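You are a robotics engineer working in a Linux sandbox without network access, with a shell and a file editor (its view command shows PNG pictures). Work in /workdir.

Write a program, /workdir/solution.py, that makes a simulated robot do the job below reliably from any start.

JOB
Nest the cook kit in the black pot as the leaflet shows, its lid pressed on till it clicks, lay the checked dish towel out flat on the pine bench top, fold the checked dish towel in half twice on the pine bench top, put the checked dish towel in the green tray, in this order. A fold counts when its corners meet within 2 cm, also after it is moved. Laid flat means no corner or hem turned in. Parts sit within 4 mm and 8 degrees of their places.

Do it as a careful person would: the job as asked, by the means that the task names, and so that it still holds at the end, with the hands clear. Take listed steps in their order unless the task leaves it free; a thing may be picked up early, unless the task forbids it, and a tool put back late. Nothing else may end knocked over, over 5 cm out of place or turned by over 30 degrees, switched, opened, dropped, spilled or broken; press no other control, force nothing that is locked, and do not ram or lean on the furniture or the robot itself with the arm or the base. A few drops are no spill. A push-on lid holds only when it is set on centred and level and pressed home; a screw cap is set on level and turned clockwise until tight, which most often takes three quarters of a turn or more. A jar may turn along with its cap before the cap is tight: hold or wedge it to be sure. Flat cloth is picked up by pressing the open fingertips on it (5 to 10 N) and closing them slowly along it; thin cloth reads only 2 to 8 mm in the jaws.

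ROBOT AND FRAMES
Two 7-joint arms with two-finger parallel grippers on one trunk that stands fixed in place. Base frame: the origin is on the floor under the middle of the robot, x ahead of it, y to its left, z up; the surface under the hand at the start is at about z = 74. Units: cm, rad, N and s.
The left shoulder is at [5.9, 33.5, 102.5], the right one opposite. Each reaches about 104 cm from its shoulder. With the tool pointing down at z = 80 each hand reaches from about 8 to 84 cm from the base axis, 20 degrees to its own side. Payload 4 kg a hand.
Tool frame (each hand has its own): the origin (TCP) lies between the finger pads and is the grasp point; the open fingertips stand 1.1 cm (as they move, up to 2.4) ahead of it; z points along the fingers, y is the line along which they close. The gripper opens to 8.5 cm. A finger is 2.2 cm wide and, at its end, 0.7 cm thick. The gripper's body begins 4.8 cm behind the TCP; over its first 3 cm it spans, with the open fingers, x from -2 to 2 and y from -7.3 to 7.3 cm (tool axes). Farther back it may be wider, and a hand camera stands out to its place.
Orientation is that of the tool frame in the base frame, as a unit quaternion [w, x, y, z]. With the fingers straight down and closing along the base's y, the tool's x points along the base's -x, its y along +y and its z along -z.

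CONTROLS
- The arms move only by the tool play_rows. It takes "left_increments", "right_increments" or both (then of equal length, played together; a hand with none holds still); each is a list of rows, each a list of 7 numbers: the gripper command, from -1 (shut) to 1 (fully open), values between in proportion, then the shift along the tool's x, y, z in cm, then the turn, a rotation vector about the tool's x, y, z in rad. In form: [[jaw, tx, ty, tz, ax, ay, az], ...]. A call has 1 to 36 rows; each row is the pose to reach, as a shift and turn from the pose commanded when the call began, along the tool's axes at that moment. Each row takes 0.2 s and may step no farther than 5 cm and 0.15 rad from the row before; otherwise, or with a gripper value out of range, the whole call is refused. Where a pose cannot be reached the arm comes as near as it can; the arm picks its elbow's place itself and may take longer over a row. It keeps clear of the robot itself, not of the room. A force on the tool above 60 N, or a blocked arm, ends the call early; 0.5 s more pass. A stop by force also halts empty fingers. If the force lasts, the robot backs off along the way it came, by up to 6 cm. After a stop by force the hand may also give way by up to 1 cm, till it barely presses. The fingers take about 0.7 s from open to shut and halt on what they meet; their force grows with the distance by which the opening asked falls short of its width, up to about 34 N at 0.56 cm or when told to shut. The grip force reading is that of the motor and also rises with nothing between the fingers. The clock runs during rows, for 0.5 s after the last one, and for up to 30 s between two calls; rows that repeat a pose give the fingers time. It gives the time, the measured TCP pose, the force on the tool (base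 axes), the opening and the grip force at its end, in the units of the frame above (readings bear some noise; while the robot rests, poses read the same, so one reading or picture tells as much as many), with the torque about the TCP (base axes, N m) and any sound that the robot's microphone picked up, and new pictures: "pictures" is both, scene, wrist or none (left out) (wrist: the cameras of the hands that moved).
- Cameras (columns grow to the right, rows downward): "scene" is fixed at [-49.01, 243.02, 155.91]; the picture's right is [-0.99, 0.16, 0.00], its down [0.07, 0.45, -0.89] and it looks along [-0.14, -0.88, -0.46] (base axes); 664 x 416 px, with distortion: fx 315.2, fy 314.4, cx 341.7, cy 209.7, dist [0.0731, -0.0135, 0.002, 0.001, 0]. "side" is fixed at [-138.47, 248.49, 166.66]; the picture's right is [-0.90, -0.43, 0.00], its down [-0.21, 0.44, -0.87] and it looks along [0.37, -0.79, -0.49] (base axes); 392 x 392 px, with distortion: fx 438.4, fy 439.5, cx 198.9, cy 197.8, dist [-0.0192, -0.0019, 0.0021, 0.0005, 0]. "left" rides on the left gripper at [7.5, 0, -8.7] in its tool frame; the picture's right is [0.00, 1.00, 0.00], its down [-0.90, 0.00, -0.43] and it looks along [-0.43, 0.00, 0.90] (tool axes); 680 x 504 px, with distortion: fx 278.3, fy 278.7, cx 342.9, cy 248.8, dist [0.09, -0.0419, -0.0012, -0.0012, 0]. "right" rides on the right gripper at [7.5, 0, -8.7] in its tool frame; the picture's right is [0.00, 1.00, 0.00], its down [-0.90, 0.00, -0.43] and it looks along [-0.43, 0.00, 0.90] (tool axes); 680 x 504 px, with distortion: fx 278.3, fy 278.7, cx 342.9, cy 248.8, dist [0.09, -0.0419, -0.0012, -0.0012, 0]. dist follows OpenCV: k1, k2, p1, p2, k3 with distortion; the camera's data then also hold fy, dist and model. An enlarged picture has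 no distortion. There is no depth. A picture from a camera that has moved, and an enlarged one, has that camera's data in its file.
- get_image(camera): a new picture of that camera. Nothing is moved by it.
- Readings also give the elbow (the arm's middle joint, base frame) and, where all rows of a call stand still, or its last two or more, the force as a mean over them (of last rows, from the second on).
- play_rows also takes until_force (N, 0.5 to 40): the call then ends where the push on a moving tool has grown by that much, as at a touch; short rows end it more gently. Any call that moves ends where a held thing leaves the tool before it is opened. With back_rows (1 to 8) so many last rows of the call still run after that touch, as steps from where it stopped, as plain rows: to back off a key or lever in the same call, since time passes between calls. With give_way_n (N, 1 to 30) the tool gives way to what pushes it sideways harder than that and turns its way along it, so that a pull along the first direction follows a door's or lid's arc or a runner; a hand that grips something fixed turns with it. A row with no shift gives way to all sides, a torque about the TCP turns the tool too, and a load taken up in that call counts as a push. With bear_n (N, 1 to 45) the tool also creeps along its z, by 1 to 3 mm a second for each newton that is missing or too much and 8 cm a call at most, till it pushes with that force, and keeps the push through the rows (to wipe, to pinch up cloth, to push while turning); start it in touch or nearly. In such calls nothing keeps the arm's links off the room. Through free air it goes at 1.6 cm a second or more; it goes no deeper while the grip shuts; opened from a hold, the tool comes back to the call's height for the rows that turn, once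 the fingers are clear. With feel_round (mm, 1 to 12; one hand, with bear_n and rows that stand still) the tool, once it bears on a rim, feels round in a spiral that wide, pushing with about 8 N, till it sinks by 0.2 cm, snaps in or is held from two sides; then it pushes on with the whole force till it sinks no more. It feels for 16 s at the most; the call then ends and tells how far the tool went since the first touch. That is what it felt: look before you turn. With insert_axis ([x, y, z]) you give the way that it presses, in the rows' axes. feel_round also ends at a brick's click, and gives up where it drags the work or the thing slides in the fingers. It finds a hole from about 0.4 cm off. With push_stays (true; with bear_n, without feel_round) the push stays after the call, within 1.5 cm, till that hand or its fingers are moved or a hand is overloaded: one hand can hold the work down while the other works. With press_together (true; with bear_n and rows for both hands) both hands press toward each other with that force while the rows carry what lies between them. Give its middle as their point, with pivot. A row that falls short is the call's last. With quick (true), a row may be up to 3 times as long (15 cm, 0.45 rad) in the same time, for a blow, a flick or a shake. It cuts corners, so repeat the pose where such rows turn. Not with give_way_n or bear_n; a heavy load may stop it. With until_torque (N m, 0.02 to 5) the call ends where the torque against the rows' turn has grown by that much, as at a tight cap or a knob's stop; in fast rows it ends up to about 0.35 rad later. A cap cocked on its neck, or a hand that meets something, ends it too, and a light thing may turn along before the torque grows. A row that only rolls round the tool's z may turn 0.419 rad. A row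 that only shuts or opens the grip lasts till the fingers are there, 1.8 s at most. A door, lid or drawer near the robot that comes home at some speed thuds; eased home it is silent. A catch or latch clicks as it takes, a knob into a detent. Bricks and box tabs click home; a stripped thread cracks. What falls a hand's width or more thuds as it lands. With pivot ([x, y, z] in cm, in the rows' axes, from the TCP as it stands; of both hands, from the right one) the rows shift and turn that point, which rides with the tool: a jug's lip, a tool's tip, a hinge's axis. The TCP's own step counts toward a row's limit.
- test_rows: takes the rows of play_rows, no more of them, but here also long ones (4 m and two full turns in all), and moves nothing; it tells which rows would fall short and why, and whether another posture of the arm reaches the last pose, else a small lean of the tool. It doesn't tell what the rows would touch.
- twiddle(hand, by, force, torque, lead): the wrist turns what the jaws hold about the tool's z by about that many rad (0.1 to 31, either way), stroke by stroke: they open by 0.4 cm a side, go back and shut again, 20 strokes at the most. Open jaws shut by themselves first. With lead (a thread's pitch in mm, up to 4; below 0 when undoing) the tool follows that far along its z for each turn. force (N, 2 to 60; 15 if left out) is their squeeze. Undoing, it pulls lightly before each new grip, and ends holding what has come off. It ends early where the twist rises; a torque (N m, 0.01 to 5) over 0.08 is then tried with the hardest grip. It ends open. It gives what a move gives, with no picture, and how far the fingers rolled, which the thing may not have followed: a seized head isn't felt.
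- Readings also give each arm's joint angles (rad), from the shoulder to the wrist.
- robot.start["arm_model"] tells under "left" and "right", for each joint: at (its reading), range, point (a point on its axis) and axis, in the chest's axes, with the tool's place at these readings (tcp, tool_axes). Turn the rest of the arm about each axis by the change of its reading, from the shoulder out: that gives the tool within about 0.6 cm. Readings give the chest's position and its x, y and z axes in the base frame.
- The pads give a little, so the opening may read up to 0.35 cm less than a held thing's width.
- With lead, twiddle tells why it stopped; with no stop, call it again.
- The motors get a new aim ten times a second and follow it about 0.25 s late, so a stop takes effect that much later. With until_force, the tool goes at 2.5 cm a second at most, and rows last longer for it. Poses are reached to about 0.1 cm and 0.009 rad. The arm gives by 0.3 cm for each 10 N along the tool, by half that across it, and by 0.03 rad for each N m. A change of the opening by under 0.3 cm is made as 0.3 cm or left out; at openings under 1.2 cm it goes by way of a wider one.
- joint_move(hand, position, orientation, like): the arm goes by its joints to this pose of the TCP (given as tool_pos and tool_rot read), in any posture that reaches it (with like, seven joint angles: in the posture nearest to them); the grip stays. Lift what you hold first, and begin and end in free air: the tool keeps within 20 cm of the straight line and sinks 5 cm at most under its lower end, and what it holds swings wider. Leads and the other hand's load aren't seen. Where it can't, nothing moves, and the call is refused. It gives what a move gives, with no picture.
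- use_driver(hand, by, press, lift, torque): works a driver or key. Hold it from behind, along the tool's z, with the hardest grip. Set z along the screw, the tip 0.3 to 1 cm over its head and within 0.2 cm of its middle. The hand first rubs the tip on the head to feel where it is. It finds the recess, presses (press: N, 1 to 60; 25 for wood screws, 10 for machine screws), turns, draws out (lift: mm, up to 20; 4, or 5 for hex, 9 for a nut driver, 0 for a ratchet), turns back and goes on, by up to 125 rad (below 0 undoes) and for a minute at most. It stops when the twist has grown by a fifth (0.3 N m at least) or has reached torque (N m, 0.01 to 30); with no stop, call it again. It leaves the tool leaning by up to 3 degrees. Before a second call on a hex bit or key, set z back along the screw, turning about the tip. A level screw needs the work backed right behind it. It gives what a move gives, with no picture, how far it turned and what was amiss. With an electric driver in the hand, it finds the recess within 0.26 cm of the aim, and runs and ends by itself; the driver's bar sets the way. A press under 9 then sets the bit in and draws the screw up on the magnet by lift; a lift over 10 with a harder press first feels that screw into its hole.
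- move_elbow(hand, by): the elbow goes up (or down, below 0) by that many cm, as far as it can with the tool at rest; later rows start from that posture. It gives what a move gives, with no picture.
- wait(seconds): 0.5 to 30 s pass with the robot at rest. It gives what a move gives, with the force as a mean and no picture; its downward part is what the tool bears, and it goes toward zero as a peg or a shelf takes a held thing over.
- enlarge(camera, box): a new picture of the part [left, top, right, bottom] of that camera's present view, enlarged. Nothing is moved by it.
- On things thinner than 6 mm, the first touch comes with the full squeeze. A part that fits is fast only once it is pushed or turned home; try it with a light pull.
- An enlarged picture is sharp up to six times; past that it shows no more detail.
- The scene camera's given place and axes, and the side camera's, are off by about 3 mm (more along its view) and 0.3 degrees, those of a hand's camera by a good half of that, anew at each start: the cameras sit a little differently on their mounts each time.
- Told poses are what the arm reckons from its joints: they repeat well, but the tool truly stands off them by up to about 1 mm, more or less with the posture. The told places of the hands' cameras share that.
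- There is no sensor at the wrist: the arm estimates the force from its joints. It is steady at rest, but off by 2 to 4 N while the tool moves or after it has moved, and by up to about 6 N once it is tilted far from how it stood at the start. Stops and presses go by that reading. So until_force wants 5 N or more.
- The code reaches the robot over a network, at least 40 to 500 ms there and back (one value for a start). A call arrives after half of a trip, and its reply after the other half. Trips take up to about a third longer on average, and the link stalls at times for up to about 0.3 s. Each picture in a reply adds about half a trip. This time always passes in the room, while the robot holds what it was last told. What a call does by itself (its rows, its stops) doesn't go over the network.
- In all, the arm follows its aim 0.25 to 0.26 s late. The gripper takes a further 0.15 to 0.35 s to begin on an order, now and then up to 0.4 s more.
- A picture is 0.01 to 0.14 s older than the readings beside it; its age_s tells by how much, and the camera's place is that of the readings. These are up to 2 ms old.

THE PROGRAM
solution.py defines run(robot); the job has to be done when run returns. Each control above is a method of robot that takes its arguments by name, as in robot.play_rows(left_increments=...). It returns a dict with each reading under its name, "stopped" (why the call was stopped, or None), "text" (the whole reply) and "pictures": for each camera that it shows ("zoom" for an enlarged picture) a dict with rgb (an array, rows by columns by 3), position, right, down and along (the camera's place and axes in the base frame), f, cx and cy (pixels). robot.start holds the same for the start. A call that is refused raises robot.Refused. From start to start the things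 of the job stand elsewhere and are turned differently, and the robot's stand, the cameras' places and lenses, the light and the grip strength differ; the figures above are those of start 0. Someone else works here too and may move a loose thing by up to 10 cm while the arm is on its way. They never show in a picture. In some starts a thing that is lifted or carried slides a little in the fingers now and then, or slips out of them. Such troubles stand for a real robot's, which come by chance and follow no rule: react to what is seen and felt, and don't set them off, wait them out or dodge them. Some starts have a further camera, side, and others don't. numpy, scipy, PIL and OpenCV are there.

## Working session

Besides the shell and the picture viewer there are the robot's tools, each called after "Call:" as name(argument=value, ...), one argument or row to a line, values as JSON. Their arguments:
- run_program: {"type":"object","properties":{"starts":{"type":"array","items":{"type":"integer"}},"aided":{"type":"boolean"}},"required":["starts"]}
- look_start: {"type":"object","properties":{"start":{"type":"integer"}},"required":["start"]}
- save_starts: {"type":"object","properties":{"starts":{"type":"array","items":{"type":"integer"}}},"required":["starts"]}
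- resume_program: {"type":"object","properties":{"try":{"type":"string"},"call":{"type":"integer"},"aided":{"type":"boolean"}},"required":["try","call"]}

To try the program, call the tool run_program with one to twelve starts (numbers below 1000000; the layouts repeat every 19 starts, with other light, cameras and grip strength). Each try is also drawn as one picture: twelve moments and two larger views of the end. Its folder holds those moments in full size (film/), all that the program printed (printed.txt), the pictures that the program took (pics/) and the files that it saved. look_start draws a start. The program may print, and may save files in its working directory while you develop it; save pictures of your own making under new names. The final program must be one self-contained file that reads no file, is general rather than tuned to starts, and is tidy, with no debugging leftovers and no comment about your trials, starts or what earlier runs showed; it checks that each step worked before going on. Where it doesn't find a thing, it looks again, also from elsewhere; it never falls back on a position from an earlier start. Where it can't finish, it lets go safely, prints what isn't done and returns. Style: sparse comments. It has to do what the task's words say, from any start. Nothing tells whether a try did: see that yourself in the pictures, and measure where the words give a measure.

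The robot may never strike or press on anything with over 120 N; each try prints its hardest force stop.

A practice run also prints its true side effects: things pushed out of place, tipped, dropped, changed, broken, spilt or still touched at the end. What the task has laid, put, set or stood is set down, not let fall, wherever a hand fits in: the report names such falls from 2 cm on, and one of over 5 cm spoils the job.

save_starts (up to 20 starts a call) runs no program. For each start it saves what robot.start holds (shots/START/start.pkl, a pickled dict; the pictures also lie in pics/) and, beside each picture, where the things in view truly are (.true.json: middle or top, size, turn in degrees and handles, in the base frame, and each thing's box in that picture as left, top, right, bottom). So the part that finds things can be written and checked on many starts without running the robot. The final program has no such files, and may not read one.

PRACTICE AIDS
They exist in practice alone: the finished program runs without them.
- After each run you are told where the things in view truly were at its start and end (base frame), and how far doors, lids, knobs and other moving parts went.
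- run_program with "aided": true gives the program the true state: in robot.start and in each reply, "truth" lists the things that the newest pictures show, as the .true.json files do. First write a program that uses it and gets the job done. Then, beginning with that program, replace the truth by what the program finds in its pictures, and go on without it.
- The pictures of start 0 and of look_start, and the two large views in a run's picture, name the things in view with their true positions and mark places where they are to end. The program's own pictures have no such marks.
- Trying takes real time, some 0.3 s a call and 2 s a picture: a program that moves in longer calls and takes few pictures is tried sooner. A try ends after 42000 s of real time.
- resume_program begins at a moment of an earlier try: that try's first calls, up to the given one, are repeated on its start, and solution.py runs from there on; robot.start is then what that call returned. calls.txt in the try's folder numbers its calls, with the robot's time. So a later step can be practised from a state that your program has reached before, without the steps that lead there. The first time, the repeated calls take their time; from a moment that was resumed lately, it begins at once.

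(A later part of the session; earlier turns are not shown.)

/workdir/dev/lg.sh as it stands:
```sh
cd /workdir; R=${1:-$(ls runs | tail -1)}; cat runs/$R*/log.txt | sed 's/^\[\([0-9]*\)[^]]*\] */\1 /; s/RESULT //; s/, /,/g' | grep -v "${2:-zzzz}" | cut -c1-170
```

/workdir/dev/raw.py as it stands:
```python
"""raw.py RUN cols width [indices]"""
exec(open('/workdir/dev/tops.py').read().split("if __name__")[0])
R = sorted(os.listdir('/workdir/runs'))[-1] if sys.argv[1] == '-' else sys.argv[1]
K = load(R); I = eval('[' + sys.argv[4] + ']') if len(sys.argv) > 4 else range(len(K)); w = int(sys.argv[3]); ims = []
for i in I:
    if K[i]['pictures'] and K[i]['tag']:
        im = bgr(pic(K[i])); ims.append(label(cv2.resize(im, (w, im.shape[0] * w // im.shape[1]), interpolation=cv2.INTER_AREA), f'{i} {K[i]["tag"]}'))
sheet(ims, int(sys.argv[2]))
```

Call:
resume_program(
  try="072_start120",
  call=231,
  aided=true,
)

```text
start 120: the program ran to its end; ended at 556 s after 46 calls; force stops 0; side effects: camp tray was pushed out of place; camp towel is still touched; picture: runs/075_start120/film.png
truly, at the start (base frame, cm): windscreen ring middle [52.2, 21.5, 77.7], turned -166.0 degrees; brass dish middle [29.2, 27.1, 75.9], turned 143.0 degrees; purple can stove middle [41.5, 24.5, 77.2], turned -90.0 degrees; orange flame cover middle [41.3, 7.5, 76.7], turned -90.0 degrees; white fuel measure middle [40.5, 16.2, 75.7], turned -90.0 degrees; billy lid middle [31.3, 10.0, 76.3], turned -90.0 degrees; checked dish towel middle [52.2, -15.7, 76.6], its own corners [[53.8, -29.5, 74.1], [48.5, -17.7, 74.1], [58.5, -6.3, 74.1], [48.2, -20.0, 77.8]], 16% lying open; pine bench top top [61.5, -20.5, 74.0], turned 90.0 degrees; camp tray top [43.7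, -54.5, 74.4], turned -82.0 degrees; black billy pot middle [52.3, 8.8, 78.8], turned -90.0 degrees; cook kit board middle [42.5, 16.0, 75.0], turned -90.0 degrees; green tray middle [43.7, -54.5, 75.5], turned -82.0 degrees; cook kit leaflet middle [88.7, -26.8, 87.3], turned -91.0 degrees
truly, at the end (base frame, cm): billy lid middle [52.6, 8.7, 83.4], turned -90.0 degrees; checked dish towel middle [39.8, -22.0, 88.1], its own corners [[32.0, -22.8, 77.0], [29.9, -22.4, 79.7], [29.2, -20.4, 80.0], [29.6, -22.8, 80.2]], 6% lying open; pine bench top top [61.5, -20.5, 74.0], turned 90.0 degrees; camp tray top [38.7, -66.5, 74.4], turned -90.0 degrees; black billy pot middle [52.6, 8.7, 78.8], turned -90.0 degrees; cook kit leaflet middle [88.7, -26.8, 87.3], turned -91.0 degrees; green camp t-shirt middle [71.1, -56.0, 77.5], its own corners (two of the hem, then the upper outer ends) [[79.2, -56.5, 74.2], [71.6, -58.3, 74.1], [69.5, -46.2, 74.1], [77.2, -63.3, 74.3]], the middle of its top edge [61.9, -50.7, 74.2], 17% lying open
```

```bash
cd /workdir && sh dev/lg.sh; python3 dev/raw.py - 4 330 "range(2,10)"
```

```text
4 towel 29,-40,0.1 29,-4,0.1 29,-4,0.2 29,-39,0.2 0.50 top 1.1 sides 0.7 35.7 0.5 35.2
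14 one [0.4,-0.9,-0.7,0.4] [2.42,2.42] [1.8,2.2]
20 pressed [0.3,-0.8,-0.7,0.3] [5.53,5.49] [1.5,1.5]
23 g4.4 [0.5,-1.2,-1.1,0.5] [4.38,4.38] [1.9,1.3]
26 g3.4 [1.1,-1.6,-1.5,1.1] [3.33,3.36] [2.0,1.3]
29 g2.4 [1.4,-2.2,-2.0,1.5] [2.34,2.27] [1.9,1.3]
32 g1.4 [1.5,-2.7,-2.5,2.0] [1.36,1.36] [1.1,1.9]
35 shut [1.6,-3.1,-2.9,2.4] [0.49,0.35] [5.2,30.9]
38 z0.4 [1.6,-3.1,-2.9,2.4] [0.49,0.35] [3.8,30.9]
41 z2.0 [1.7,-3.2,-3.0,2.9] [0.45,0.35] [4.1,30.9]
45 hang [17.1,-18.3,-16.5,16.3] [0.45,0.35] [4.2,30.9]
46 hang max 4.7 [[1.8,-0.6,-2.2],[-0.3,-0.3,0.5],[-1.0,1.7,0.8],[-0.6,-0.7,1.0]] at [30.2,-22.1,5.2] top 23.6Traceback (most recent call last):
  File "/workdir/dev/raw.py", line 6, in <module>
    if K[i]['pictures'] and K[i]['tag']:
       ~^^^
TypeError: list indices must be integers or slices, not range
```

View /workdir/v/o.png

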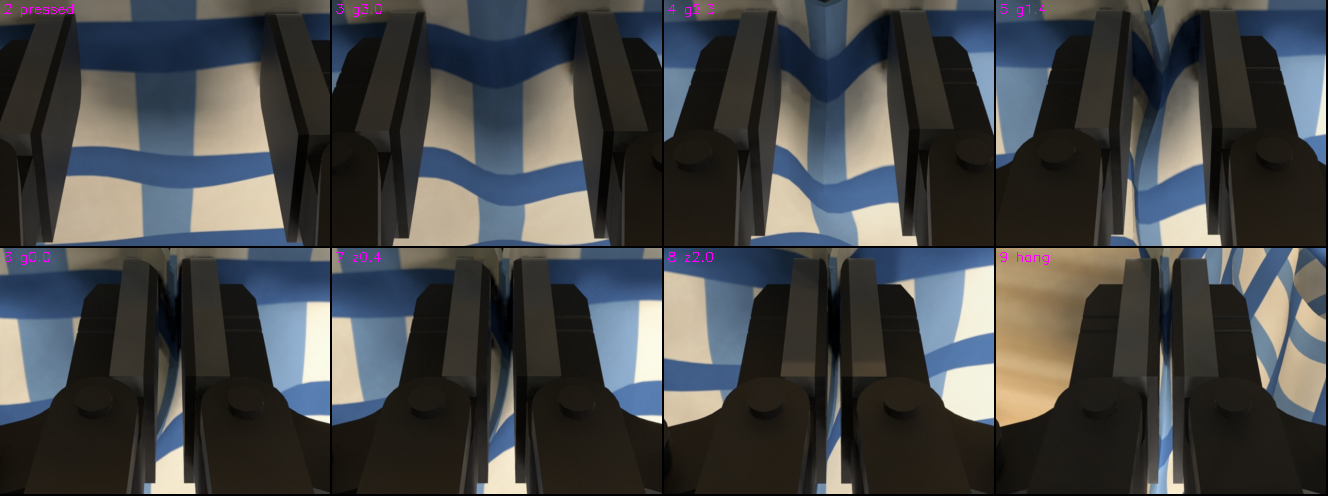

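```bash
cd /workdir && ls && wc -l src/*.py dev/*.py && cat src/e_hands.py
```

```text
all_truth.txt
dev
mk.sh
pics
runs
shots
solution.py
src
start0
v
   300 src/a_core.py
   125 src/b_see.py
   352 src/c_kit.py
   166 src/d_cloth.py
   139 src/e_hands.py
   114 src/f_bench.py
   411 src/g_towel.py
   241 dev/a_core_old.py
    32 dev/base0.py
   133 dev/dbg.py
    17 dev/keep.py
    13 dev/kitdata.py
     6 dev/lib.py
    66 dev/mock.py
    15 dev/mont.py
     7 dev/pics.py
     8 dev/raw.py
     7 dev/res.py
    30 dev/see.py
    19 dev/shear.py
     4 dev/sub.py
    14 dev/t.py
    38 dev/t_c1.py
    31 dev/t_c2.py
     7 dev/t_c3.py
    23 dev/t_c4.py
    23 dev/t_c5.py
    35 dev/t_c6.py
    26 dev/t_c7.py
    13 dev/t_c8.py
    19 dev/t_e1.py
    20 dev/t_e2.py
    36 dev/t_e3.py
    25 dev/t_e4.py
    14 dev/t_e5.py
    14 dev/t_f2.py
    30 dev/t_f3.py
    10 dev/t_kit.py
    21 dev/t_p1.py
    25 dev/t_p2.py
    21 dev/t_pinch.py
    19 dev/t_s1.py
    21 dev/t_s2.py
    24 dev/t_s3.py
    13 dev/t_s4.py
    28 dev/t_s5.py
    13 dev/t_s6.py
    17 dev/tagpics.py
    19 dev/tipsel.py
    24 dev/tops.py
     6 dev/truth.py
   159 dev/xlib.py
     7 dev/zooms.py
  3000 total


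# ---------------------------------------------------------------- handling cloth

# Two pinches on a level line: its middle, its direction from the right hand to the left, and its length.
Line = namedtuple('Line', 'middle angle span')


class Upset(Exception):
    """The cloth has moved, was missed or has slipped."""


def tip_pose(hand, tip, yaw, gap, lean=(0.0, 0.0)):
    """The pose that has the fingertips at this place, leaning further if it must to reach."""
    pose = Pose(tip, yaw, gap, lean)
    for _ in range(2):
        pose = within_reach(hand, pose.but(p=tip - pose.matrix[:, 2] * tip_ahead(gap), lean=lean))
    return pose.but(p=tip - pose.matrix[:, 2] * tip_ahead(gap))


def pinch_pose(hand, place, yaw, gap, obstacles, slack=0.7, lean=0.0):
    """The nearest pose to this one that keeps both fingertips level on the bench; None if there is none."""
    choices = [(more, turn) for more in np.arange(-12, 13) * 0.05 for turn in np.linspace(-slack, slack, 15)]
    for more, turn in sorted(choices, key=lambda pair: abs(pair[0]) + abs(pair[1])):
        pose = Pose(at(place, BENCH + 0.2), yaw + turn, gap, (lean + more) * heading(yaw + turn))
        pose = pose.but(p=pose.p + vec(0, 0, 1.1 * abs(np.sin(lean + more))) - pose.matrix[:, 2] * tip_ahead(gap))
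        if reachable(hand, pose) and clearance(pose, obstacles) > 0.8:
            return pose
    return None


def least_twisted(hand, angle, stations):
    """This angle or its opposite, whichever winds the wrist less at the stations (place, turn by then)."""
    return min((angle, angle + np.pi), key=lambda yaw: max(twist(hand, xy, yaw + turn) for xy, turn in stations))


class Fingers:
    """Pinches, carries and lays cloth."""

    def __init__(self, arms):
        self.arms = arms

    def tip(self, hand):
        pose = self.arms.pose(hand)
        return pose.p + pose.matrix[:, 2] * tip_ahead(self.arms.width(hand))

    def holding(self, hand):
        return self.arms.gap[hand] == 0 and self.arms.width(hand) > 0.08

    def stroke(self, hands, gap, press, rows):
        """Open or close steadily with the fingertips pressed on the bench."""
        paths = {}
        for hand in hands:
            here = self.arms.pose(hand)
            paths[hand] = [here.but(p=here.p - here.matrix[:, 2] * (tip_ahead(now) - tip_ahead(here.gap)), gap=now)
                           for now in [*np.linspace(here.gap, gap, rows + 1)[1:], gap]]
        self.arms.play(paths, bear_n=press)
        self.arms.gap.update(dict.fromkeys(hands, gap))

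    def press(self, poses, force):
        """Set the fingertips down on the cloth."""
        arms = self.arms
        arms.both({hand: within_reach(hand, pose.shifted(z=3)) for hand, pose in poses.items()})
        arms.both({hand: pose.shifted(z=0.2) for hand, pose in poses.items()}, step=0.5, until_force=force + 4)
        arms.play({hand: [arms.pose(hand).but(gap=pose.gap)] * 7 for hand, pose in poses.items()}, bear_n=force)

    def pinch(self, poses, press, thickest=0.62):
        """Press the open fingertips on the cloth and close them along it; returns the hands that hold."""
        arms, hands = self.arms, list(poses)
        self.press(poses, press)
        self.stroke(hands, 0.0, press, 10)
        arms.both({hand: arms.pose(hand).shifted(z=0.4) for hand in hands})
        for _ in range(4):
            log('  pinched', *['%s %.2f/%.0f' % (hand[0], arms.width(hand), arms.squeeze(hand)) for hand in hands])
            weak = [hand for hand in hands if self.holding(hand) and (arms.squeeze(hand) < 15 or arms.width(hand) > thickest)]
            if not weak:
                break
            arms.jaws(weak, [max(arms.width(hand) for hand in weak) + 0.4, 0.0, 0.0])
        return [hand for hand in hands if self.holding(hand)]

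    def spread(self, hands, gap, wipes=None):
        """Let go on the bench, smoothing out what was pinched up, and lift the hands."""
        arms = self.arms
        arms.jaws(hands, [0.0] * 4, bear_n=3)
        self.stroke(hands, gap, 3, 6)
        if wipes:
            arms.both({hand: arms.pose(hand).shifted(*wipes[hand]) for hand in hands}, step=0.5, bear_n=3)
        self.withdraw(hands)

    def withdraw(self, hands, rise=9.0):
        self.arms.both({hand: within_reach(hand, self.arms.pose(hand).shifted(z=rise)) for hand in hands}, step=2.5)

    def line(self):
        left, right = self.tip('left'), self.tip('right')
        return Line((left + right) / 2, wrap(angle_of(left - right), np.pi / 2), norm((left - right)[:2]))

    def check(self, hands, stopped):
        if not all(self.holding(hand) for hand in hands) or stopped and 'force on the tool changed' not in stopped:
            raise Upset(stopped)

    def lead(self, hand, *tips, turn=0.0, step=4.0):
        """Move one pinch through these places."""
        yaw = self.arms.pose(hand).yaw + turn
        self.check([hand], self.arms.move(hand, *[tip_pose(hand, tip, yaw, self.arms.gap[hand]) for tip in tips], step=step))

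    def carry(self, *lines, step=3.0, **options):
        """Move both pinches through these lines; the hands turn with the line."""
        here = self.line()
        start = {hand: self.arms.pose(hand) for hand in HANDS}
        turns = {hand: start[hand].yaw - here.angle for hand in HANDS}
        slope = self.tip('left')[2] - here.middle[2]
        paths = {hand: [] for hand in HANDS}
        for goal in lines:
            swing = abs(goal.angle - here.angle)
            length = norm(goal.middle - here.middle) + (swing * here.span + abs(goal.span - here.span)) / 2
            count = int(np.ceil(max((length + abs(slope)) / step, swing / 0.09, 1)))
            for t in np.arange(1, count + 1) / count:
                middle, angle, span = (a + (b - a) * t for a, b in zip(here, goal))
                for hand in HANDS:
                    tip = middle + SIDE[hand] * at(heading(angle) * span / 2, slope * (1 - t))
                    lean = self.splay(hand, angle, span, tip[2])
                    paths[hand].append(tip_pose(hand, tip, angle + turns[hand], self.arms.gap[hand], lean))
            here, slope = goal, 0.0
        stopped = self.arms.play(paths, **options)
        self.check(HANDS, stopped)
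        return stopped

    @staticmethod
    def splay(hand, angle, span, z=BENCH):
        """The lean that keeps two arms apart when their pinches are close, or raised one behind the other."""
        close = heading(angle) * 0.2 * ramp(span, 24, 19)
        behind = vec(0, 0.25) * np.cos(angle) ** 2 * ramp(z - BENCH, 5, 16)
        return -SIDE[hand] * (close + behind)

    def stretch(self, limit):
        """Draw the hands apart until the cloth between them is taut; returns their distance."""
        if self.carry(self.line()._replace(span=limit), step=0.5, until_force=7):
            self.carry(self.line()._replace(span=self.line().span - 0.9))
        return self.line().span
```

```bash
cd /workdir && cat src/g_towel.py
```

```text
# ---------------------------------------------------------------- the towel

# A pinch: where, the way its ridge runs, the opening, the hand's places and turns later on
# (None: the camera points against the ridge's way), how far it may turn to fit, and its lean along the ridge.
Pinch = namedtuple('Pinch', 'place ridge gap stations slack lean', defaults=[(), 0.7, 0.0])


class Towel:
    INSET = 3.0

    def __init__(self, arms, bench):
        self.arms, self.bench, self.fingers = arms, bench, Fingers(arms)
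        self.place = bench.place
        self.random = np.random.default_rng(0)
        self.calibrated = False
        self.layers = 1
        self.obstacles = [(bench.pot, LID.radius, BOARD + LID.seat + 1.0), (bench.pot, 1.5, BOARD + 10.0)]

    # ------------------------------------------------------------ looking

    def cloth(self, hand, view, around=None, reach=9):
        low, high = (self.place(-4, LANE + 10), self.place(56, -6)) if around is None else (around - reach, around + reach)
        return Cloth(view, self.bench.pine.setdefault(hand, pine_colour(view)), low, high, self.arms.width(hand),
                     BENCH + 0.25 * self.layers)

    def park(self):
        self.arms.travel('left', within_reach('left', Pose(at(self.place(14, -18), 104), 2.4, OPEN)), 96)

    def look(self, target=None, height=130):
        """The towel from above, with both hands free."""
        self.park()
        target = self.place(25, 24) if target is None else target
        cloth = self.cloth('right', self.bench.look('right', target, height))
        towel(TAG[0])
        return cloth

    def calibrate(self, hand, place):
        """Find a camera's mounting error from two opposite views of the flat towel."""
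        views = []
        for turn in (-np.pi / 2, np.pi / 2):
            self.arms.travel(hand, within_reach(hand, Pose(at(place, BENCH + 11), easy_yaw(hand, place) + turn, OPEN)), 85)
            views.append(self.cloth(hand, self.arms.look(hand), place))
        shift = views[1].shift_from(views[0], place)
        if shift is not None and norm(shift) < 1.2:
            self.arms.mount[hand] -= self.arms.matrix(hand).T @ at(shift / 2, 0)

    def in_lane(self, places, margin=2.5):
        out, right = (np.asarray(places) - self.place(0, 0)).T * vec(1, -1).reshape(2, *[1] * (np.ndim(places) - 1))
        return (out > margin - 0.5) & (out < 50 - margin) & (right > margin) & (right < LANE - margin)

    # ------------------------------------------------------------ taking hold

    def pose_for(self, hand, pinch):
        yaw = pinch.ridge
        if pinch.stations is not None:
            yaw = least_twisted(hand, yaw, [(pinch.place, 0.0), *pinch.stations])
        lean = pinch.lean * np.cos(yaw - pinch.ridge)
        return pinch_pose(hand, pinch.place, yaw, pinch.gap, self.obstacles, pinch.slack, lean)

    def poses_for(self, pinches):
        poses = {hand: self.pose_for(hand, pinch) for hand, pinch in pinches.items()}
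        if any(pose is None for pose in poses.values()):
            raise Upset('out of reach')
        return poses

    def approach(self, poses):
        """Bring the open hands over their poses."""
        high = {hand: pose.shifted(z=16) for hand, pose in poses.items()}
        if len(poses) == 2:
            angle = angle_of(poses['left'].p - poses['right'].p)
            high = {hand: pose.but(lean=pose.lean + self.fingers.splay(hand, angle, 30, pose.p[2])) for hand, pose in high.items()}
        self.arms.both({hand: within_reach(hand, pose) for hand, pose in high.items()},
                       {hand: within_reach(hand, pose.shifted(z=8)) for hand, pose in poses.items()})

    def aim(self, cloth, pinches, flat=True):
        """Go over the pinches and correct them from there; raises Upset if the cloth has moved meanwhile."""
        poses = self.poses_for(pinches)
        self.approach(poses)
        for hand, pinch in pinches.items():
            near = self.cloth(hand, self.arms.look(hand), pinch.place)
            shift = near.shift_from(cloth, pinch.place) if flat else np.zeros(2)
            if shift is None or near.grid.read(widened(near.grid, near.mask, 1.5), pinch.place[None])[0] < 0.5:
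                raise Upset('moved')
            poses[hand] = poses[hand].shifted(*shift)
        aimed(poses)
        return poses

    def take(self, cloth, pinches, flat=True):
        """Pinch the cloth as it was seen."""
        poses = self.aim(cloth, pinches, flat)
        for attempt in range(3):
            for hand in self.fingers.pinch(poses, 9 + attempt):
                del poses[hand]
            if not poses:
                return
            gap = max(pose.gap for pose in poses.values())
            self.fingers.spread(list(poses), gap)
            poses = {hand: pose.but(gap=gap + 0.6) for hand, pose in poses.items()}
        raise Upset('missed')

    def corner_pinch(self, corner, stations=()):
        inward = unit(corner.hems[0] + corner.hems[1])
        return Pinch(corner.tip + self.INSET * inward, angle_of(inward), 4.0, stations)

    def tip_pinch(self, cloth, outward, stations=()):
        """A pinch at the cloth's farthest tip this way."""
        points = cloth.points[self.in_lane(cloth.points, 1.0)]
        if len(points) < 200:
            raise Upset('not in view')
        tip = points[np.argmax(points @ outward)]
        inward = unit(points[np.linalg.norm(points - tip, axis=1) < 7].mean(0) - tip)
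        return Pinch(tip + 2.6 * inward, angle_of(inward), 5.0, stations)

    def put_down(self):
        """Lay whatever is still held in the lane, and free both hands."""
        arms, fingers = self.arms, self.fingers
        holders = [hand for hand in HANDS if fingers.holding(hand)]
        if holders and max(fingers.tip(hand)[2] for hand in holders) < BENCH + 2:
            fingers.spread(holders, 4.0)
            holders = []
        for hand in HANDS:
            if hand not in holders[-1:]:
                arms.jaws([hand], [OPEN])
                arms.travel(hand, within_reach(hand, Pose(at(self.place(18, 26 - 44 * SIDE[hand]), 108), np.pi, OPEN)), 96)
        for hand in holders[-1:]:
            start, end = self.place(24, 26 + 10 * SIDE[hand]), self.place(18, 26 - 16 * SIDE[hand])
            yaw = arms.pose(hand).yaw
            tips = at(fingers.tip(hand), 116), at(start, 122), at(end, BENCH + 8), at(end, BENCH + 2)
            for tip in tips:
                arms.move(hand, tip_pose(hand, tip, yaw, 0.0))
            arms.jaws([hand], [5.0] * 2)
            fingers.withdraw([hand], 14)

    # ------------------------------------------------------------ laying it flat

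    def hand_over(self, holder):
        """Trail the hanging towel across the bench, take its last tip with the other hand, and stretch it."""
        arms, fingers, side = self.arms, self.fingers, SIDE[holder]
        other = HANDS[holder == 'left']
        arms.travel(other, within_reach(other, Pose(at(self.place(22, 24 + 40 * side), 112), np.pi, OPEN)), 96)
        start, end = self.place(15, 24 + 8 * side), self.place(15, 23 - 33 * side)
        turn = wrap(np.pi / 2 - arms.pose(holder).yaw, 0.0, np.pi)
        if twist(holder, end, arms.pose(holder).yaw + turn) > 2.5:
            turn = 0.0
        fingers.lead(holder, at(fingers.tip(holder) * 0.5 + at(start, 0) * 0.5, 108), at(start, 127), turn=turn)
        arms.pause(0.8)
        fingers.lead(holder, at((start + end) / 2, 103), at(end, 96), step=2.5)
        TAG[0] = 'tip'
        cloth = self.cloth(other, self.bench.look(other, self.place(16, 26), 108))
        towel('tip')
        self.take(cloth, {other: self.tip_pinch(cloth, vec(0, -side))}, flat=False)
        fingers.carry(Line(at(self.place(20, 25.5), 108), np.pi / 2, 27.0))
        return fingers.stretch(norm(SIZE) - 6.5)

    def shake_out(self, cloth):
        """From any heap: get two opposite corners, then two neighbouring ones, and lay the towel by those."""
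        arms, fingers = self.arms, self.fingers
        corners = [corner for corner in cloth.corners() if self.in_lane(corner.tip) and corner.flaw < 0.15]
        pinches = [self.corner_pinch(corner) for corner in corners]
        pinches += [self.tip_pinch(cloth, heading(angle)) for angle in np.pi / 2 + self.random.normal(0, 0.4) + np.arange(6)]
        pinches = [pinch for pinch in pinches if self.pose_for('left', pinch) is not None]
        if not pinches:
            raise Upset('out of reach')
        arms.travel('right', within_reach('right', Pose(at(self.place(22, 64), 112), np.pi, OPEN)), 96)
        self.take(cloth, {'left': pinches[0]}, flat=False)
        for holder in ('left', 'right', 'left'):
            span = self.hand_over(holder)
            log('span', span); towel('stretched')
            if span > 45:
                break
            fingers.carry(fingers.line()._replace(span=26.0))
            arms.jaws([holder], [5.0] * 2)
        else:
            raise Upset('tangled')
        fingers.carry(Line(at(self.place(40, 25.5), 107), np.pi / 2, span - 0.5))
        arms.pause(0.8)
        fingers.carry(*[Line(at(self.place(out, 25.5), z), np.pi / 2, span - 0.5) for out, z in ((22, 87), (7, 79))], step=2.5)
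        arms.jaws(['left'], [5.0] * 2)
        fingers.withdraw(['left'], 14)
        TAG[0] = 'tips'
        cloth = self.cloth('left', self.bench.look('left', self.place(26, 24), 112))
        towel('tips')
        held, stations = fingers.tip('right')[:2], [(self.place(0, 6), 0.7), (self.place(36, 6), 0.7)]
        corner = upper_corner(cloth.lattice(), cloth.corners())
        if corner is None or corner.tip[0] < held[0] + 10 or not self.in_lane(corner.tip):
            raise Upset('no free corner')
        log('  tips', corner.flaw)
        self.take(cloth, {'left': self.corner_pinch(corner, stations)})
        self.lay(np.argmax(np.array(corner.hems) @ (held - corner.tip)), 1)

    def lay(self, hem, way):
        """Hang the towel from the held hem and draw it onto the bench, away from the robot (way 1) or toward it."""
        fingers = self.fingers
        right, depth = 5.3 + SIZE[hem] / 2, SIZE[1 - hem]

        def line(out, rise, span):
            return Line(at(self.place(out, right), BENCH + rise), np.pi / 2, span)

        fingers.carry(line(24, depth - 6, min(fingers.line().span, SIZE[hem] - 9)))
        span = fingers.stretch(SIZE[hem] - 6.3)
        style = pick('style', ['plain', 'back'])
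        log('  lay', hem, way, span, style)
        if way > 0:
            end = depth + 1 - 4.0 * (hem == 0)
            fingers.carry(line(12, depth + 2, span), line(-4, depth + 2, span), line(-4, depth - 7, span))
        else:
            end = 6.0
            fingers.carry(line(36, depth + 2, span), line(48, depth + 1, span))
            self.arms.pause(1.0)
        if style == 'back':
            fingers.carry(line(end - 9 * way, 8, span), line(end + 0.5 * way, 3.5, span), line(end - 1.2 * way, 0.6, span + 0.3), step=2.0)
        else:
            fingers.carry(line(end - 11 * way, 8, span), line(end - 2 * way, 2, span), line(end, 0.6, span + 0.3), step=2.0)
        fingers.spread(HANDS, 4.3, {hand: ((2.5 + 0.8 * (style == 'back')) * way, 2.2 * SIDE[hand]) for hand in HANDS})
        laid(hem, way, style)

    def best_hem(self, corners):
        """The two neighbouring corners to lay the towel by: (hem, way, pinches), or None."""
        options = []
        for a, b in permutations(corners, 2):
            for hem in (0, 1):
                along, length = unit(b.tip - a.tip), norm(b.tip - a.tip)
                inward = a.hems[1 - hem] + b.hems[1 - hem]
                if min(a.hems[hem] @ along, -b.hems[hem] @ along) < 0.8 or norm(inward) < 1.4 \
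                        or not 0.72 < length / SIZE[hem] < 1.06:
                    continue
                way, turn = np.sign(across(along) @ -inward), wrap(np.pi / 2 - angle_of(-along))
                stations = [(self.place(out, 6), turn) for out in (0, 40)], [(self.place(out, 38), turn) for out in (0, 40)]
                pinches = {hand: self.corner_pinch(*pair) for hand, pair in zip(HANDS, zip((a, b), stations))}
                if abs(turn) < (2.0 if way > 0 else 1.0) and all(
                        self.in_lane(pinch.place, 2.0) and self.pose_for(hand, pinch) for hand, pinch in pinches.items()):
                    cost = a.flaw + b.flaw + 0.03 * abs(turn) + 0.25 * (way < 0) - 0.03 * hem + self.random.normal(0, 0.02)
                    options.append((cost, hem, way, pinches))
        return min(options, key=lambda option: option[0])[1:] if options else None

    def lies_flat(self, cloth, lattice, tries):
        if lattice.shape[:2] != tuple(CHECKS):
            return False
        flaws = [corner.flaw for corner in sheet_corners(lattice, cloth.corners())]
        faults = np.isnan(lattice[..., 0]).sum() + 2 * cloth.short_stubs(lattice)
        log('  faults', faults, cloth.short_stubs(lattice), flaws)
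        return faults <= 3 and max(flaws) < min(0.16 + 0.01 * tries, 0.23)

    def lay_out(self, cloth, lattice, tries):
        corners = cloth.corners()
        if lattice.shape[:2] == tuple(CHECKS):
            corners = sheet_corners(lattice, corners)
        choice = self.best_hem(corners) if tries % 5 < 4 and np.isfinite(lattice[..., 0]).sum() > 50 else None
        if choice:
            self.take(cloth, choice[2])
            self.lay(*choice[:2])
        else:
            self.shake_out(cloth)

    @staticmethod
    def diagonals(lattice):
        """The ends of the shorter diagonal of the flat towel, and by how much it is shorter."""
        ends = [sheet_fit(lattice, cell * (CHECKS - 1))[0] for cell in np.array([(0, 0), (1, 1), (0, 1), (1, 0)])]
        short, long = sorted((ends[:2], ends[2:]), key=lambda pair: norm(pair[0] - pair[1]))
        return short, norm(long[0] - long[1]) - norm(short[0] - short[1])

    def pull_square(self, lattice):
        """Stroke the skewed towel outward along its shorter diagonal."""
        arms = self.arms
        ends, lack = self.diagonals(lattice)
        ends = dict(zip(HANDS, sorted(ends, key=lambda end: -end[1])))
        way = unit(ends['left'] - ends['right'])
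        poses = self.poses_for({hand: Pinch(ends[hand] - 2.7 * SIDE[hand] * way, angle_of(way), 2.0, (), 1.2) for hand in HANDS})
        self.approach(poses)
        self.fingers.press(poses, 3)
        arms.both({hand: arms.pose(hand).shifted(*SIDE[hand] * way * (0.3 + 0.5 * lack)) for hand in HANDS}, step=0.3, bear_n=3)
        self.fingers.withdraw(HANDS)

    # ------------------------------------------------------------ folding

    def line_pinches(self, ends, gap):
        """Pinches at the two ends of a line, both ridges along it."""
        left, right = sorted(ends, key=lambda end: -end @ heading(0.75 * np.pi))
        ridge, span = angle_of(left - right), norm(left - right)
        return {hand: Pinch(end, ridge, gap, None, 0.15, float(self.fingers.splay(hand, 0.0, span)[0]))
                for hand, end in zip(HANDS, (left, right))}

    def draw_on(self, y, depth, edge, end):
        """Lift the held crease, and draw what hangs from it over an edge (x, z) until it lies at the end (x, z)."""
        arms, fingers = self.arms, self.fingers
        here = fingers.line()
        closeups(arms)

        def line(x, z):
            return Line(vec(x, y, z), np.pi / 2, here.span)

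        high = edge[1] + depth + 2
        lifted = here._replace(middle=at(here.middle, high))
        fingers.carry(lifted, line(edge[0] + 12, high), line(edge[0] - 3, high), step=2.5)
        arms.pause(0.8)
        folds('hang')
        fingers.carry(line(edge[0] - 3, high - 7), line(end[0] - 7, edge[1] + 4), line(end[0] - 1, end[1] + 1.5),
                      line(end[0], end[1] + 0.8), step=1.5)
        folds('laid')
        arms.jaws(HANDS, [2.0] * 2)
        arms.both({hand: arms.pose(hand).shifted(x=2.6) for hand in HANDS}, step=0.7)
        fingers.withdraw(HANDS)

    def fold(self, cloth, ends, gap, y, depth):
        """Fold along the line between the ends."""
        self.take(cloth, self.line_pinches(ends, gap))
        self.draw_on(y, depth, (self.bench.edge, BENCH), (self.bench.edge + depth + 6, BENCH))

    def fold_first(self, cloth, lattice):
        TAG[0] = 'fold1'
        ends = [sheet_fit(lattice, (column, 5))[0] for column in (0, 8)]
        if not self.calibrated:
            self.calibrated = True
            for hand in HANDS[::-1]:
                self.calibrate(hand, self.place(18, 26 - 12 * SIDE[hand]))
                self.fingers.withdraw([hand], 12)
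                self.arms.travel(hand, within_reach(hand, Pose(at(self.place(18, 26 - 26 * SIDE[hand]), 100), np.pi, OPEN)), 96)
            log('mounts', self.arms.mount['left'], self.arms.mount['right'])
        self.fold(cloth, ends, pick('gap1', [4.0, 4.8]), min(self.bench.board - 24, -14), SIZE[1] / 2)
        self.layers = 2

    def fold_second(self, cloth, lattice):
        TAG[0] = 'fold2'
        if lattice[4, -1, 0] < lattice[4, 0, 0]:
            lattice = lattice[:, ::-1]
        ends = [sheet_fit(lattice, (4, row))[0] for row in (0.05, 4.45)]
        self.fold(cloth, ends, 6.5, min(self.bench.board - 14.5, -6), SIZE[0] / 2)
        self.layers = 4

    def halved(self, cloth, lattice):
        folds('fold1'); log('  outline', cloth.outline()[2])
        return lattice.shape[0] == 9 and lattice.shape[1] in (5, 6)

    def quartered(self, cloth):
        quad('quartered'); log('  outline', cloth.outline()[2])
        return abs(cloth.outline()[2] - SIZE / 2).max() < 4

    def inspect(self, cloth):
        middle, onward, (depth, width) = cloth.outline()
        stack = middle - onward * (depth / 2 - 2) + across(onward) * (width / 2 - 2)
        TAG[0] = 'stack'
        self.bench.look('right', stack, 96)
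        self.arms.look('right', (170, 30, 510, 282))

    # ------------------------------------------------------------ into the tray

    def stow(self, cloth):
        """Pinch up all the layers between both hands and draw them over the tray's rim."""
        TAG[0] = 'stow'
        arms, fingers, tray = self.arms, self.fingers, self.bench.tray
        middle, onward, (depth, width) = cloth.outline()
        gap, inset, force = pick('stow', [(6.6, 5.9, 10), (6.5, 3.6, 9)])
        ridge = middle + onward * (depth / 2 - inset)
        poses = self.aim(cloth, self.line_pinches([ridge + side * across(onward) * (width / 2 - 2.6) for side in (1, -1)], gap))
        if len(fingers.pinch(poses, force, OPEN)) < 2:
            raise Upset('missed')
        quad('pinched')
        here, rim, high = fingers.line(), tray.centre[0] - TRAY_SIDE / 2, TRAY_RIM + depth - inset
        end = tray.centre[0] + 10 - inset

        def line(x, z):
            return Line(vec(x, tray.centre[1], z), np.pi / 2, here.span)

        fingers.carry(here._replace(middle=at(here.middle[:2] - 6 * onward, high)), line(rim + 12, high), line(rim - 2, high), step=2.5)
        arms.pause(0.8)
        fingers.carry(line(rim - 2, high - 2), line(end - 7, TRAY_RIM + 5), line(end + 1, TRAY_FLOOR + 4), line(end, TRAY_FLOOR + 0.8), step=1.5)
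        quad('laid')
        fingers.spread(HANDS, gap + 1.2)

    def run(self):
        self.park()
        self.bench.bring_tray(LANE)
        tries, pulls = 0, 0
        for _ in range(40):
            TAG[0] = 'state'
            cloth = self.look() if self.layers == 1 else self.look(self.place(18, 22), 118)
            lattice = cloth.lattice()
            log('  sees', lattice.shape[:2], np.isfinite(lattice[..., 0]).sum())
            try:
                if self.layers == 4 and self.quartered(cloth):
                    self.inspect(cloth)
                    self.bench.bring_tray(self.bench.board - cloth.points[:, 1].min() + 3.5)
                    TAG[0] = 'before'
                    self.stow(self.look(cloth.outline()[0], 112))
                    TAG[0] = 'stowed'
                    view = self.bench.look('right', self.bench.tray.centre, 112) if not self.park() else None
                    quad('stowed')
                    self.inspect(self.cloth('right', view, self.bench.tray.centre, 15))
                    self.bench.return_tray()
                    self.look(self.bench.tray.centre, 112); quad('final')
                    return
                elif self.layers == 2 and self.halved(cloth, lattice):
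                    self.fold_second(cloth, lattice)
                elif self.lies_flat(cloth, lattice, tries):
                    shape('flat'); log('  lack', self.diagonals(lattice)[1])
                    if pulls < 2 and self.diagonals(lattice)[1] > 0.7:
                        pulls += 1
                        self.pull_square(lattice)
                    else:
                        self.fold_first(cloth, lattice)
                else:
                    self.layers, pulls = 1, 0
                    tries += 1
                    if tries > 7: break
                    self.lay_out(cloth, lattice, tries - 1)
            except Upset as upset:
                log('UPSET', upset)
                self.put_down()
        raise Failed('the towel is not folded')
```

```bash
cd /workdir && cat src/a_core.py
```

```text
"""Nest the cook kit, then flatten the dish towel, fold it twice and lay it in the tray."""
from collections import namedtuple
from itertools import permutations

import cv2
import numpy as np
from scipy import ndimage, optimize
from scipy.spatial.transform import Rotation

BENCH = 74.0
HANDS = ('left', 'right')
SIDE = {'left': 1.0, 'right': -1.0}
SHOULDER = {hand: np.array([5.9, 33.5 * SIDE[hand], 102.5]) for hand in HANDS}
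UPPER_ARM, FOREARM, WRIST_LENGTH = 42.1, 31.4, 31.0
WRIST_RANGE, WRIST_BEND = (25.4, 72.6), 1.92
CAMERA_OUT, CAMERA_BACK = 7.5, 8.7
OPEN = 8.5
DOWN = np.diag([-1.0, 1.0, -1.0])


class Failed(Exception):
    """A step cannot be finished."""


# ---------------------------------------------------------------- geometry

def vec(*values):
    return np.array(values, float)


def at(xy, z):
    return vec(xy[0], xy[1], z)


def norm(v):
    return float(np.linalg.norm(v))


def unit(v):
    return np.asarray(v, float) / max(norm(v), 1e-9)


def heading(angle):
    return vec(np.cos(angle), np.sin(angle))


def angle_of(v):
    return float(np.arctan2(v[1], v[0]))


def across(v):
    return vec(-v[1], v[0])


def wrap(angle, near=0.0, period=2 * np.pi):
    return near + (angle - near + period / 2) % period - period / 2


def tip_ahead(gap):
    """How far the fingertips stand ahead of the TCP at this opening."""
    return np.sqrt(5.75 ** 2 - (gap / 2 - 0.57) ** 2) - 3.32


class Pose(namedtuple('Pose', 'p yaw gap lean', defaults=[(0.0, 0.0)])):
    """TCP place, turn about the vertical, opening, and the way the fingers lean (rad).

    At yaw 0 the fingers close along y and the camera stands out toward -x.
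    """

    @property
    def matrix(self):
        tilt = Rotation.from_rotvec([self.lean[1], -self.lean[0], 0.0])
        return (tilt * Rotation.from_euler('z', self.yaw)).as_matrix() @ DOWN

    def but(self, **changes):
        return self._replace(**changes)

    def shifted(self, x=0.0, y=0.0, z=0.0):
        return self.but(p=self.p + vec(x, y, z))

    def blend(self, other, t):
        return Pose(self.p + (other.p - self.p) * t, self.yaw + (other.yaw - self.yaw) * t, other.gap,
                    np.add(self.lean, np.subtract(other.lean, self.lean) * t))


def easy_yaw(hand, xy):
    """The yaw in the middle of the wrist's range: the camera points away from the shoulder."""
    return angle_of(np.subtract(xy[:2], SHOULDER[hand][:2])) + np.pi * SIDE[hand]


def unwound(hand, pose):
    return pose.but(yaw=wrap(pose.yaw, easy_yaw(hand, pose.p)))


def twist(hand, xy, yaw):
    return abs(wrap(yaw - easy_yaw(hand, xy)))


def wrist_offset(hand, pose):
    return pose.p - pose.matrix[:, 2] * WRIST_LENGTH - SHOULDER[hand]


def reachable(hand, pose):
    """Whether the wrist is in the arm's range, and not bent too far with the elbow up."""
    offset = wrist_offset(hand, pose)
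    distance = norm(offset)
    if not WRIST_RANGE[0] <= distance <= WRIST_RANGE[1]:
        return False
    dip = np.arccos((distance ** 2 + FOREARM ** 2 - UPPER_ARM ** 2) / (2 * distance * FOREARM))
    slope = np.arcsin(offset[2] / distance) - dip
    return at(unit(offset[:2]) * np.cos(slope), np.sin(slope)) @ pose.matrix[:, 2] > np.cos(WRIST_BEND)


def within_reach(hand, pose, limit=0.9):
    """The pose with the least further lean that the arm can reach."""
    outward = unit((pose.p - SHOULDER[hand])[:2])
    way = -outward if norm(wrist_offset(hand, pose)) < WRIST_RANGE[0] else outward
    for lean in np.arange(0.0, limit, 0.02):
        leaned = pose.but(lean=np.add(pose.lean, way * lean))
        if reachable(hand, leaned):
            break
    return leaned


def camera_pose(hand, xy, height, yaw, gap=OPEN):
    """The pose that puts the hand's camera at this place, looking down."""
    pose = Pose(at(xy, height), yaw, gap)
    for _ in range(3):
        pose = pose.but(p=at(xy, height) - pose.matrix @ vec(CAMERA_OUT, 0.0, -CAMERA_BACK))
        pose = within_reach(hand, pose.but(lean=(0.0, 0.0)))
    return pose


def aimed_pose(hand, target, height, yaw=np.pi):
    """The pose that has this place on the bench in the middle of the camera's free view."""
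    xy = vec(*target[:2])
    for _ in range(8):
        pose = camera_pose(hand, xy, height, yaw)
        ray = pose.matrix @ vec(-0.155, 0.0, 1.0)
        xy += 0.5 * (target[:2] - xy - ray[:2] * (BENCH - height) / ray[2])
    return pose


# ---------------------------------------------------------------- pictures

class View:
    """A picture with its camera."""

    def __init__(self, picture, correction=(0.0, 0.0, 0.0)):
        self.rgb = np.asarray(picture['rgb'], np.float32)
        self.origin = np.asarray(picture['position'], float) + correction
        self.axes = np.array([picture['right'], picture['down'], picture['along']], float)
        self.focal = vec(picture['f'], picture.get('fy', picture['f']))
        self.centre = vec(picture['cx'], picture['cy'])
        self.dist = np.asarray(picture.get('dist', np.zeros(5)), float)

    def project(self, points):
        local = (np.asarray(points, float) - self.origin) @ self.axes.T
        depth = np.maximum(local[..., 2], 1e-3)
        x, y = local[..., 0] / depth, local[..., 1] / depth
        r2 = x * x + y * y
        k1, k2, p1, p2, k3 = self.dist
        radial = 1 + r2 * (k1 + r2 * (k2 + r2 * k3))
        u = x * radial + 2 * p1 * x * y + p2 * (r2 + 2 * x * x)
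        v = y * radial + p1 * (r2 + 2 * y * y) + 2 * p2 * x * y
        pixels = np.stack([u, v], -1) * self.focal + self.centre
        pixels[r2 > 2.2] = -1e4
        return pixels

    def sample(self, points):
        """Colours at a 2-D array of points, and which of them the picture holds."""
        pixels = self.project(points).astype(np.float32)
        height, width = self.rgb.shape[:2]
        seen = (pixels >= 1).all(-1) & (pixels[..., 0] < width - 2) & (pixels[..., 1] < height - 2)
        colours = cv2.remap(self.rgb, pixels[..., 0], pixels[..., 1], cv2.INTER_LINEAR,
                            borderMode=cv2.BORDER_REPLICATE)
        return colours, seen

    def past_fingers(self, points, gap=0.0):
        """Which of the points lie in the part of the picture that the fingers leave free."""
        column, row = np.moveaxis((self.project(points) - self.centre) / self.focal, -1, 0)
        return (row < 0.13) | (row < 0.55) & (abs(column) < 0.04 * (gap - 0.8))


# ---------------------------------------------------------------- the arms

class Arms:
    def __init__(self, robot):
        self.robot = robot
        self.last = robot.start
        self.gap = {hand: OPEN for hand in HANDS}
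        self.mount = {hand: np.zeros(3) for hand in HANDS}
        self.sounds = []

    def note(self, reply):
        self.last = reply
        self.sounds += [line for line in reply['text'].splitlines() if line.startswith('heard')]
        return reply['stopped']

    def matrix(self, hand):
        w, x, y, z = self.last[hand + '_tool_rot']
        return Rotation.from_quat([x, y, z, w]).as_matrix()

    def pose(self, hand):
        matrix = self.matrix(hand)
        lean = unit(matrix[:2, 2]) * np.arccos(np.clip(-matrix[2, 2], -1, 1))
        upright = Rotation.from_rotvec([-lean[1], lean[0], 0.0]).as_matrix() @ matrix
        yaw = np.arctan2(-upright[0, 1], upright[1, 1])
        return unwound(hand, Pose(vec(*self.last[hand + '_tool_pos']), yaw, self.gap[hand], lean))

    def width(self, hand):
        return self.last[hand + '_finger_gap']

    def squeeze(self, hand):
        return self.last[hand + '_grip_force']

    def force(self, hand):
        return vec(*self.last[hand + '_force'])

    def rows(self, hand, poses):
        p, matrix = self.pose(hand).p, self.matrix(hand)
        return [[float(np.clip(2 * pose.gap / OPEN - 1, -1, 1)), *map(float, matrix.T @ (pose.p - p)),
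                 *map(float, Rotation.from_matrix(matrix.T @ pose.matrix).as_rotvec())] for pose in poses]

    def paths(self, legs, step, turn_step=0.13):
        """Rows along straight legs, each a {hand: pose}."""
        here = {hand: self.pose(hand) for hand in legs[0]}
        paths = {hand: [] for hand in here}
        for leg in legs:
            leg = {hand: unwound(hand, goal) for hand, goal in leg.items()}
            count = 1
            for hand, goal in leg.items():
                turn = abs(goal.yaw - here[hand].yaw) + norm(np.subtract(goal.lean, here[hand].lean))
                count = max(count, int(np.ceil(max(norm(goal.p - here[hand].p) / step, turn / turn_step))))
            for hand, goal in leg.items():
                paths[hand] += [here[hand].blend(goal, (i + 1) / count) for i in range(count)]
                here[hand] = goal
        return paths

    def play(self, paths, **options):
        """Run equally long lists of poses; returns why they were stopped, or None."""
        while any(paths.values()):
            paths = self.paths([{hand: path[i] for hand, path in paths.items()}
                                for i in range(len(next(iter(paths.values()))))], 4.9, 0.148)
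            part = {hand: path[:21] for hand, path in paths.items()}
            paths = {hand: path[21:] for hand, path in paths.items()}
            stopped = self.note(self.robot.play_rows(
                **{hand + '_increments': self.rows(hand, path) for hand, path in part.items()}, **options))
            self.gap.update({hand: path[-1].gap for hand, path in part.items()})
            if stopped:
                return stopped
            if 'out of reach' in self.last['text'] and any(
                    norm(self.pose(hand).p - path[-1].p) > 1.5 for hand, path in part.items()):
                return 'out of reach'
        return None

    def both(self, *legs, step=4.0, **options):
        return self.play(self.paths(legs, step), **options)

    def move(self, hand, *poses, step=4.0, **options):
        return self.both(*[{hand: pose} for pose in poses], step=step, **options)

    def jaws(self, hands, gaps, **options):
        rows = [[float(np.clip(2 * gap / OPEN - 1, -1, 1))] + [0.0] * 6 for gap in gaps]
        self.gap.update({hand: gaps[-1] for hand in hands})
        return self.note(self.robot.play_rows(**{hand + '_increments': rows for hand in hands}, **options))

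    def travel(self, hand, goal, height, **options):
        """Up to the height, across, and down to the goal."""
        here = self.pose(hand)
        poses = [within_reach(hand, goal.but(p=at(goal.p, max(height, goal.p[2]))))]
        if here.p[2] < height - 0.5:
            poses.insert(0, within_reach(hand, here.but(p=at(here.p, height))))
        if goal.p[2] < height - 0.01:
            poses.append(within_reach(hand, goal))
        return self.move(hand, *poses, **options)

    def settle(self, hand, goal):
        """Take out what a move left over."""
        if norm(goal.p - self.pose(hand).p) > 0.07:
            self.move(hand, goal)

    def pause(self, seconds):
        self.note(self.robot.wait(seconds=seconds))

    def square_up(self, hand, pose):
        """Go to a pose in free air by the joints, with the elbow up and the wrist unwound."""
        pose = unwound(hand, pose)
        easy = easy_yaw(hand, pose.p)
        like = [-SIDE[hand] * wrap(easy - np.pi), 0.4, 0.0, 1.5, 0.0, 1.3, SIDE[hand] * (easy - pose.yaw)]
        x, y, z, w = map(float, Rotation.from_matrix(pose.matrix).as_quat())
        self.note(self.robot.joint_move(hand=hand, position=pose.p.tolist(), orientation=[w, x, y, z],
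                                        like=[float(angle) for angle in like]))

    def look(self, hand, box=None):
        if box is None:
            picture = self.robot.get_image(camera=hand)['pictures'][hand]
        else:
            picture = self.robot.enlarge(camera=hand, box=[int(v) for v in box])['pictures']['zoom']
        return View(picture, self.matrix(hand) @ self.mount[hand])
```

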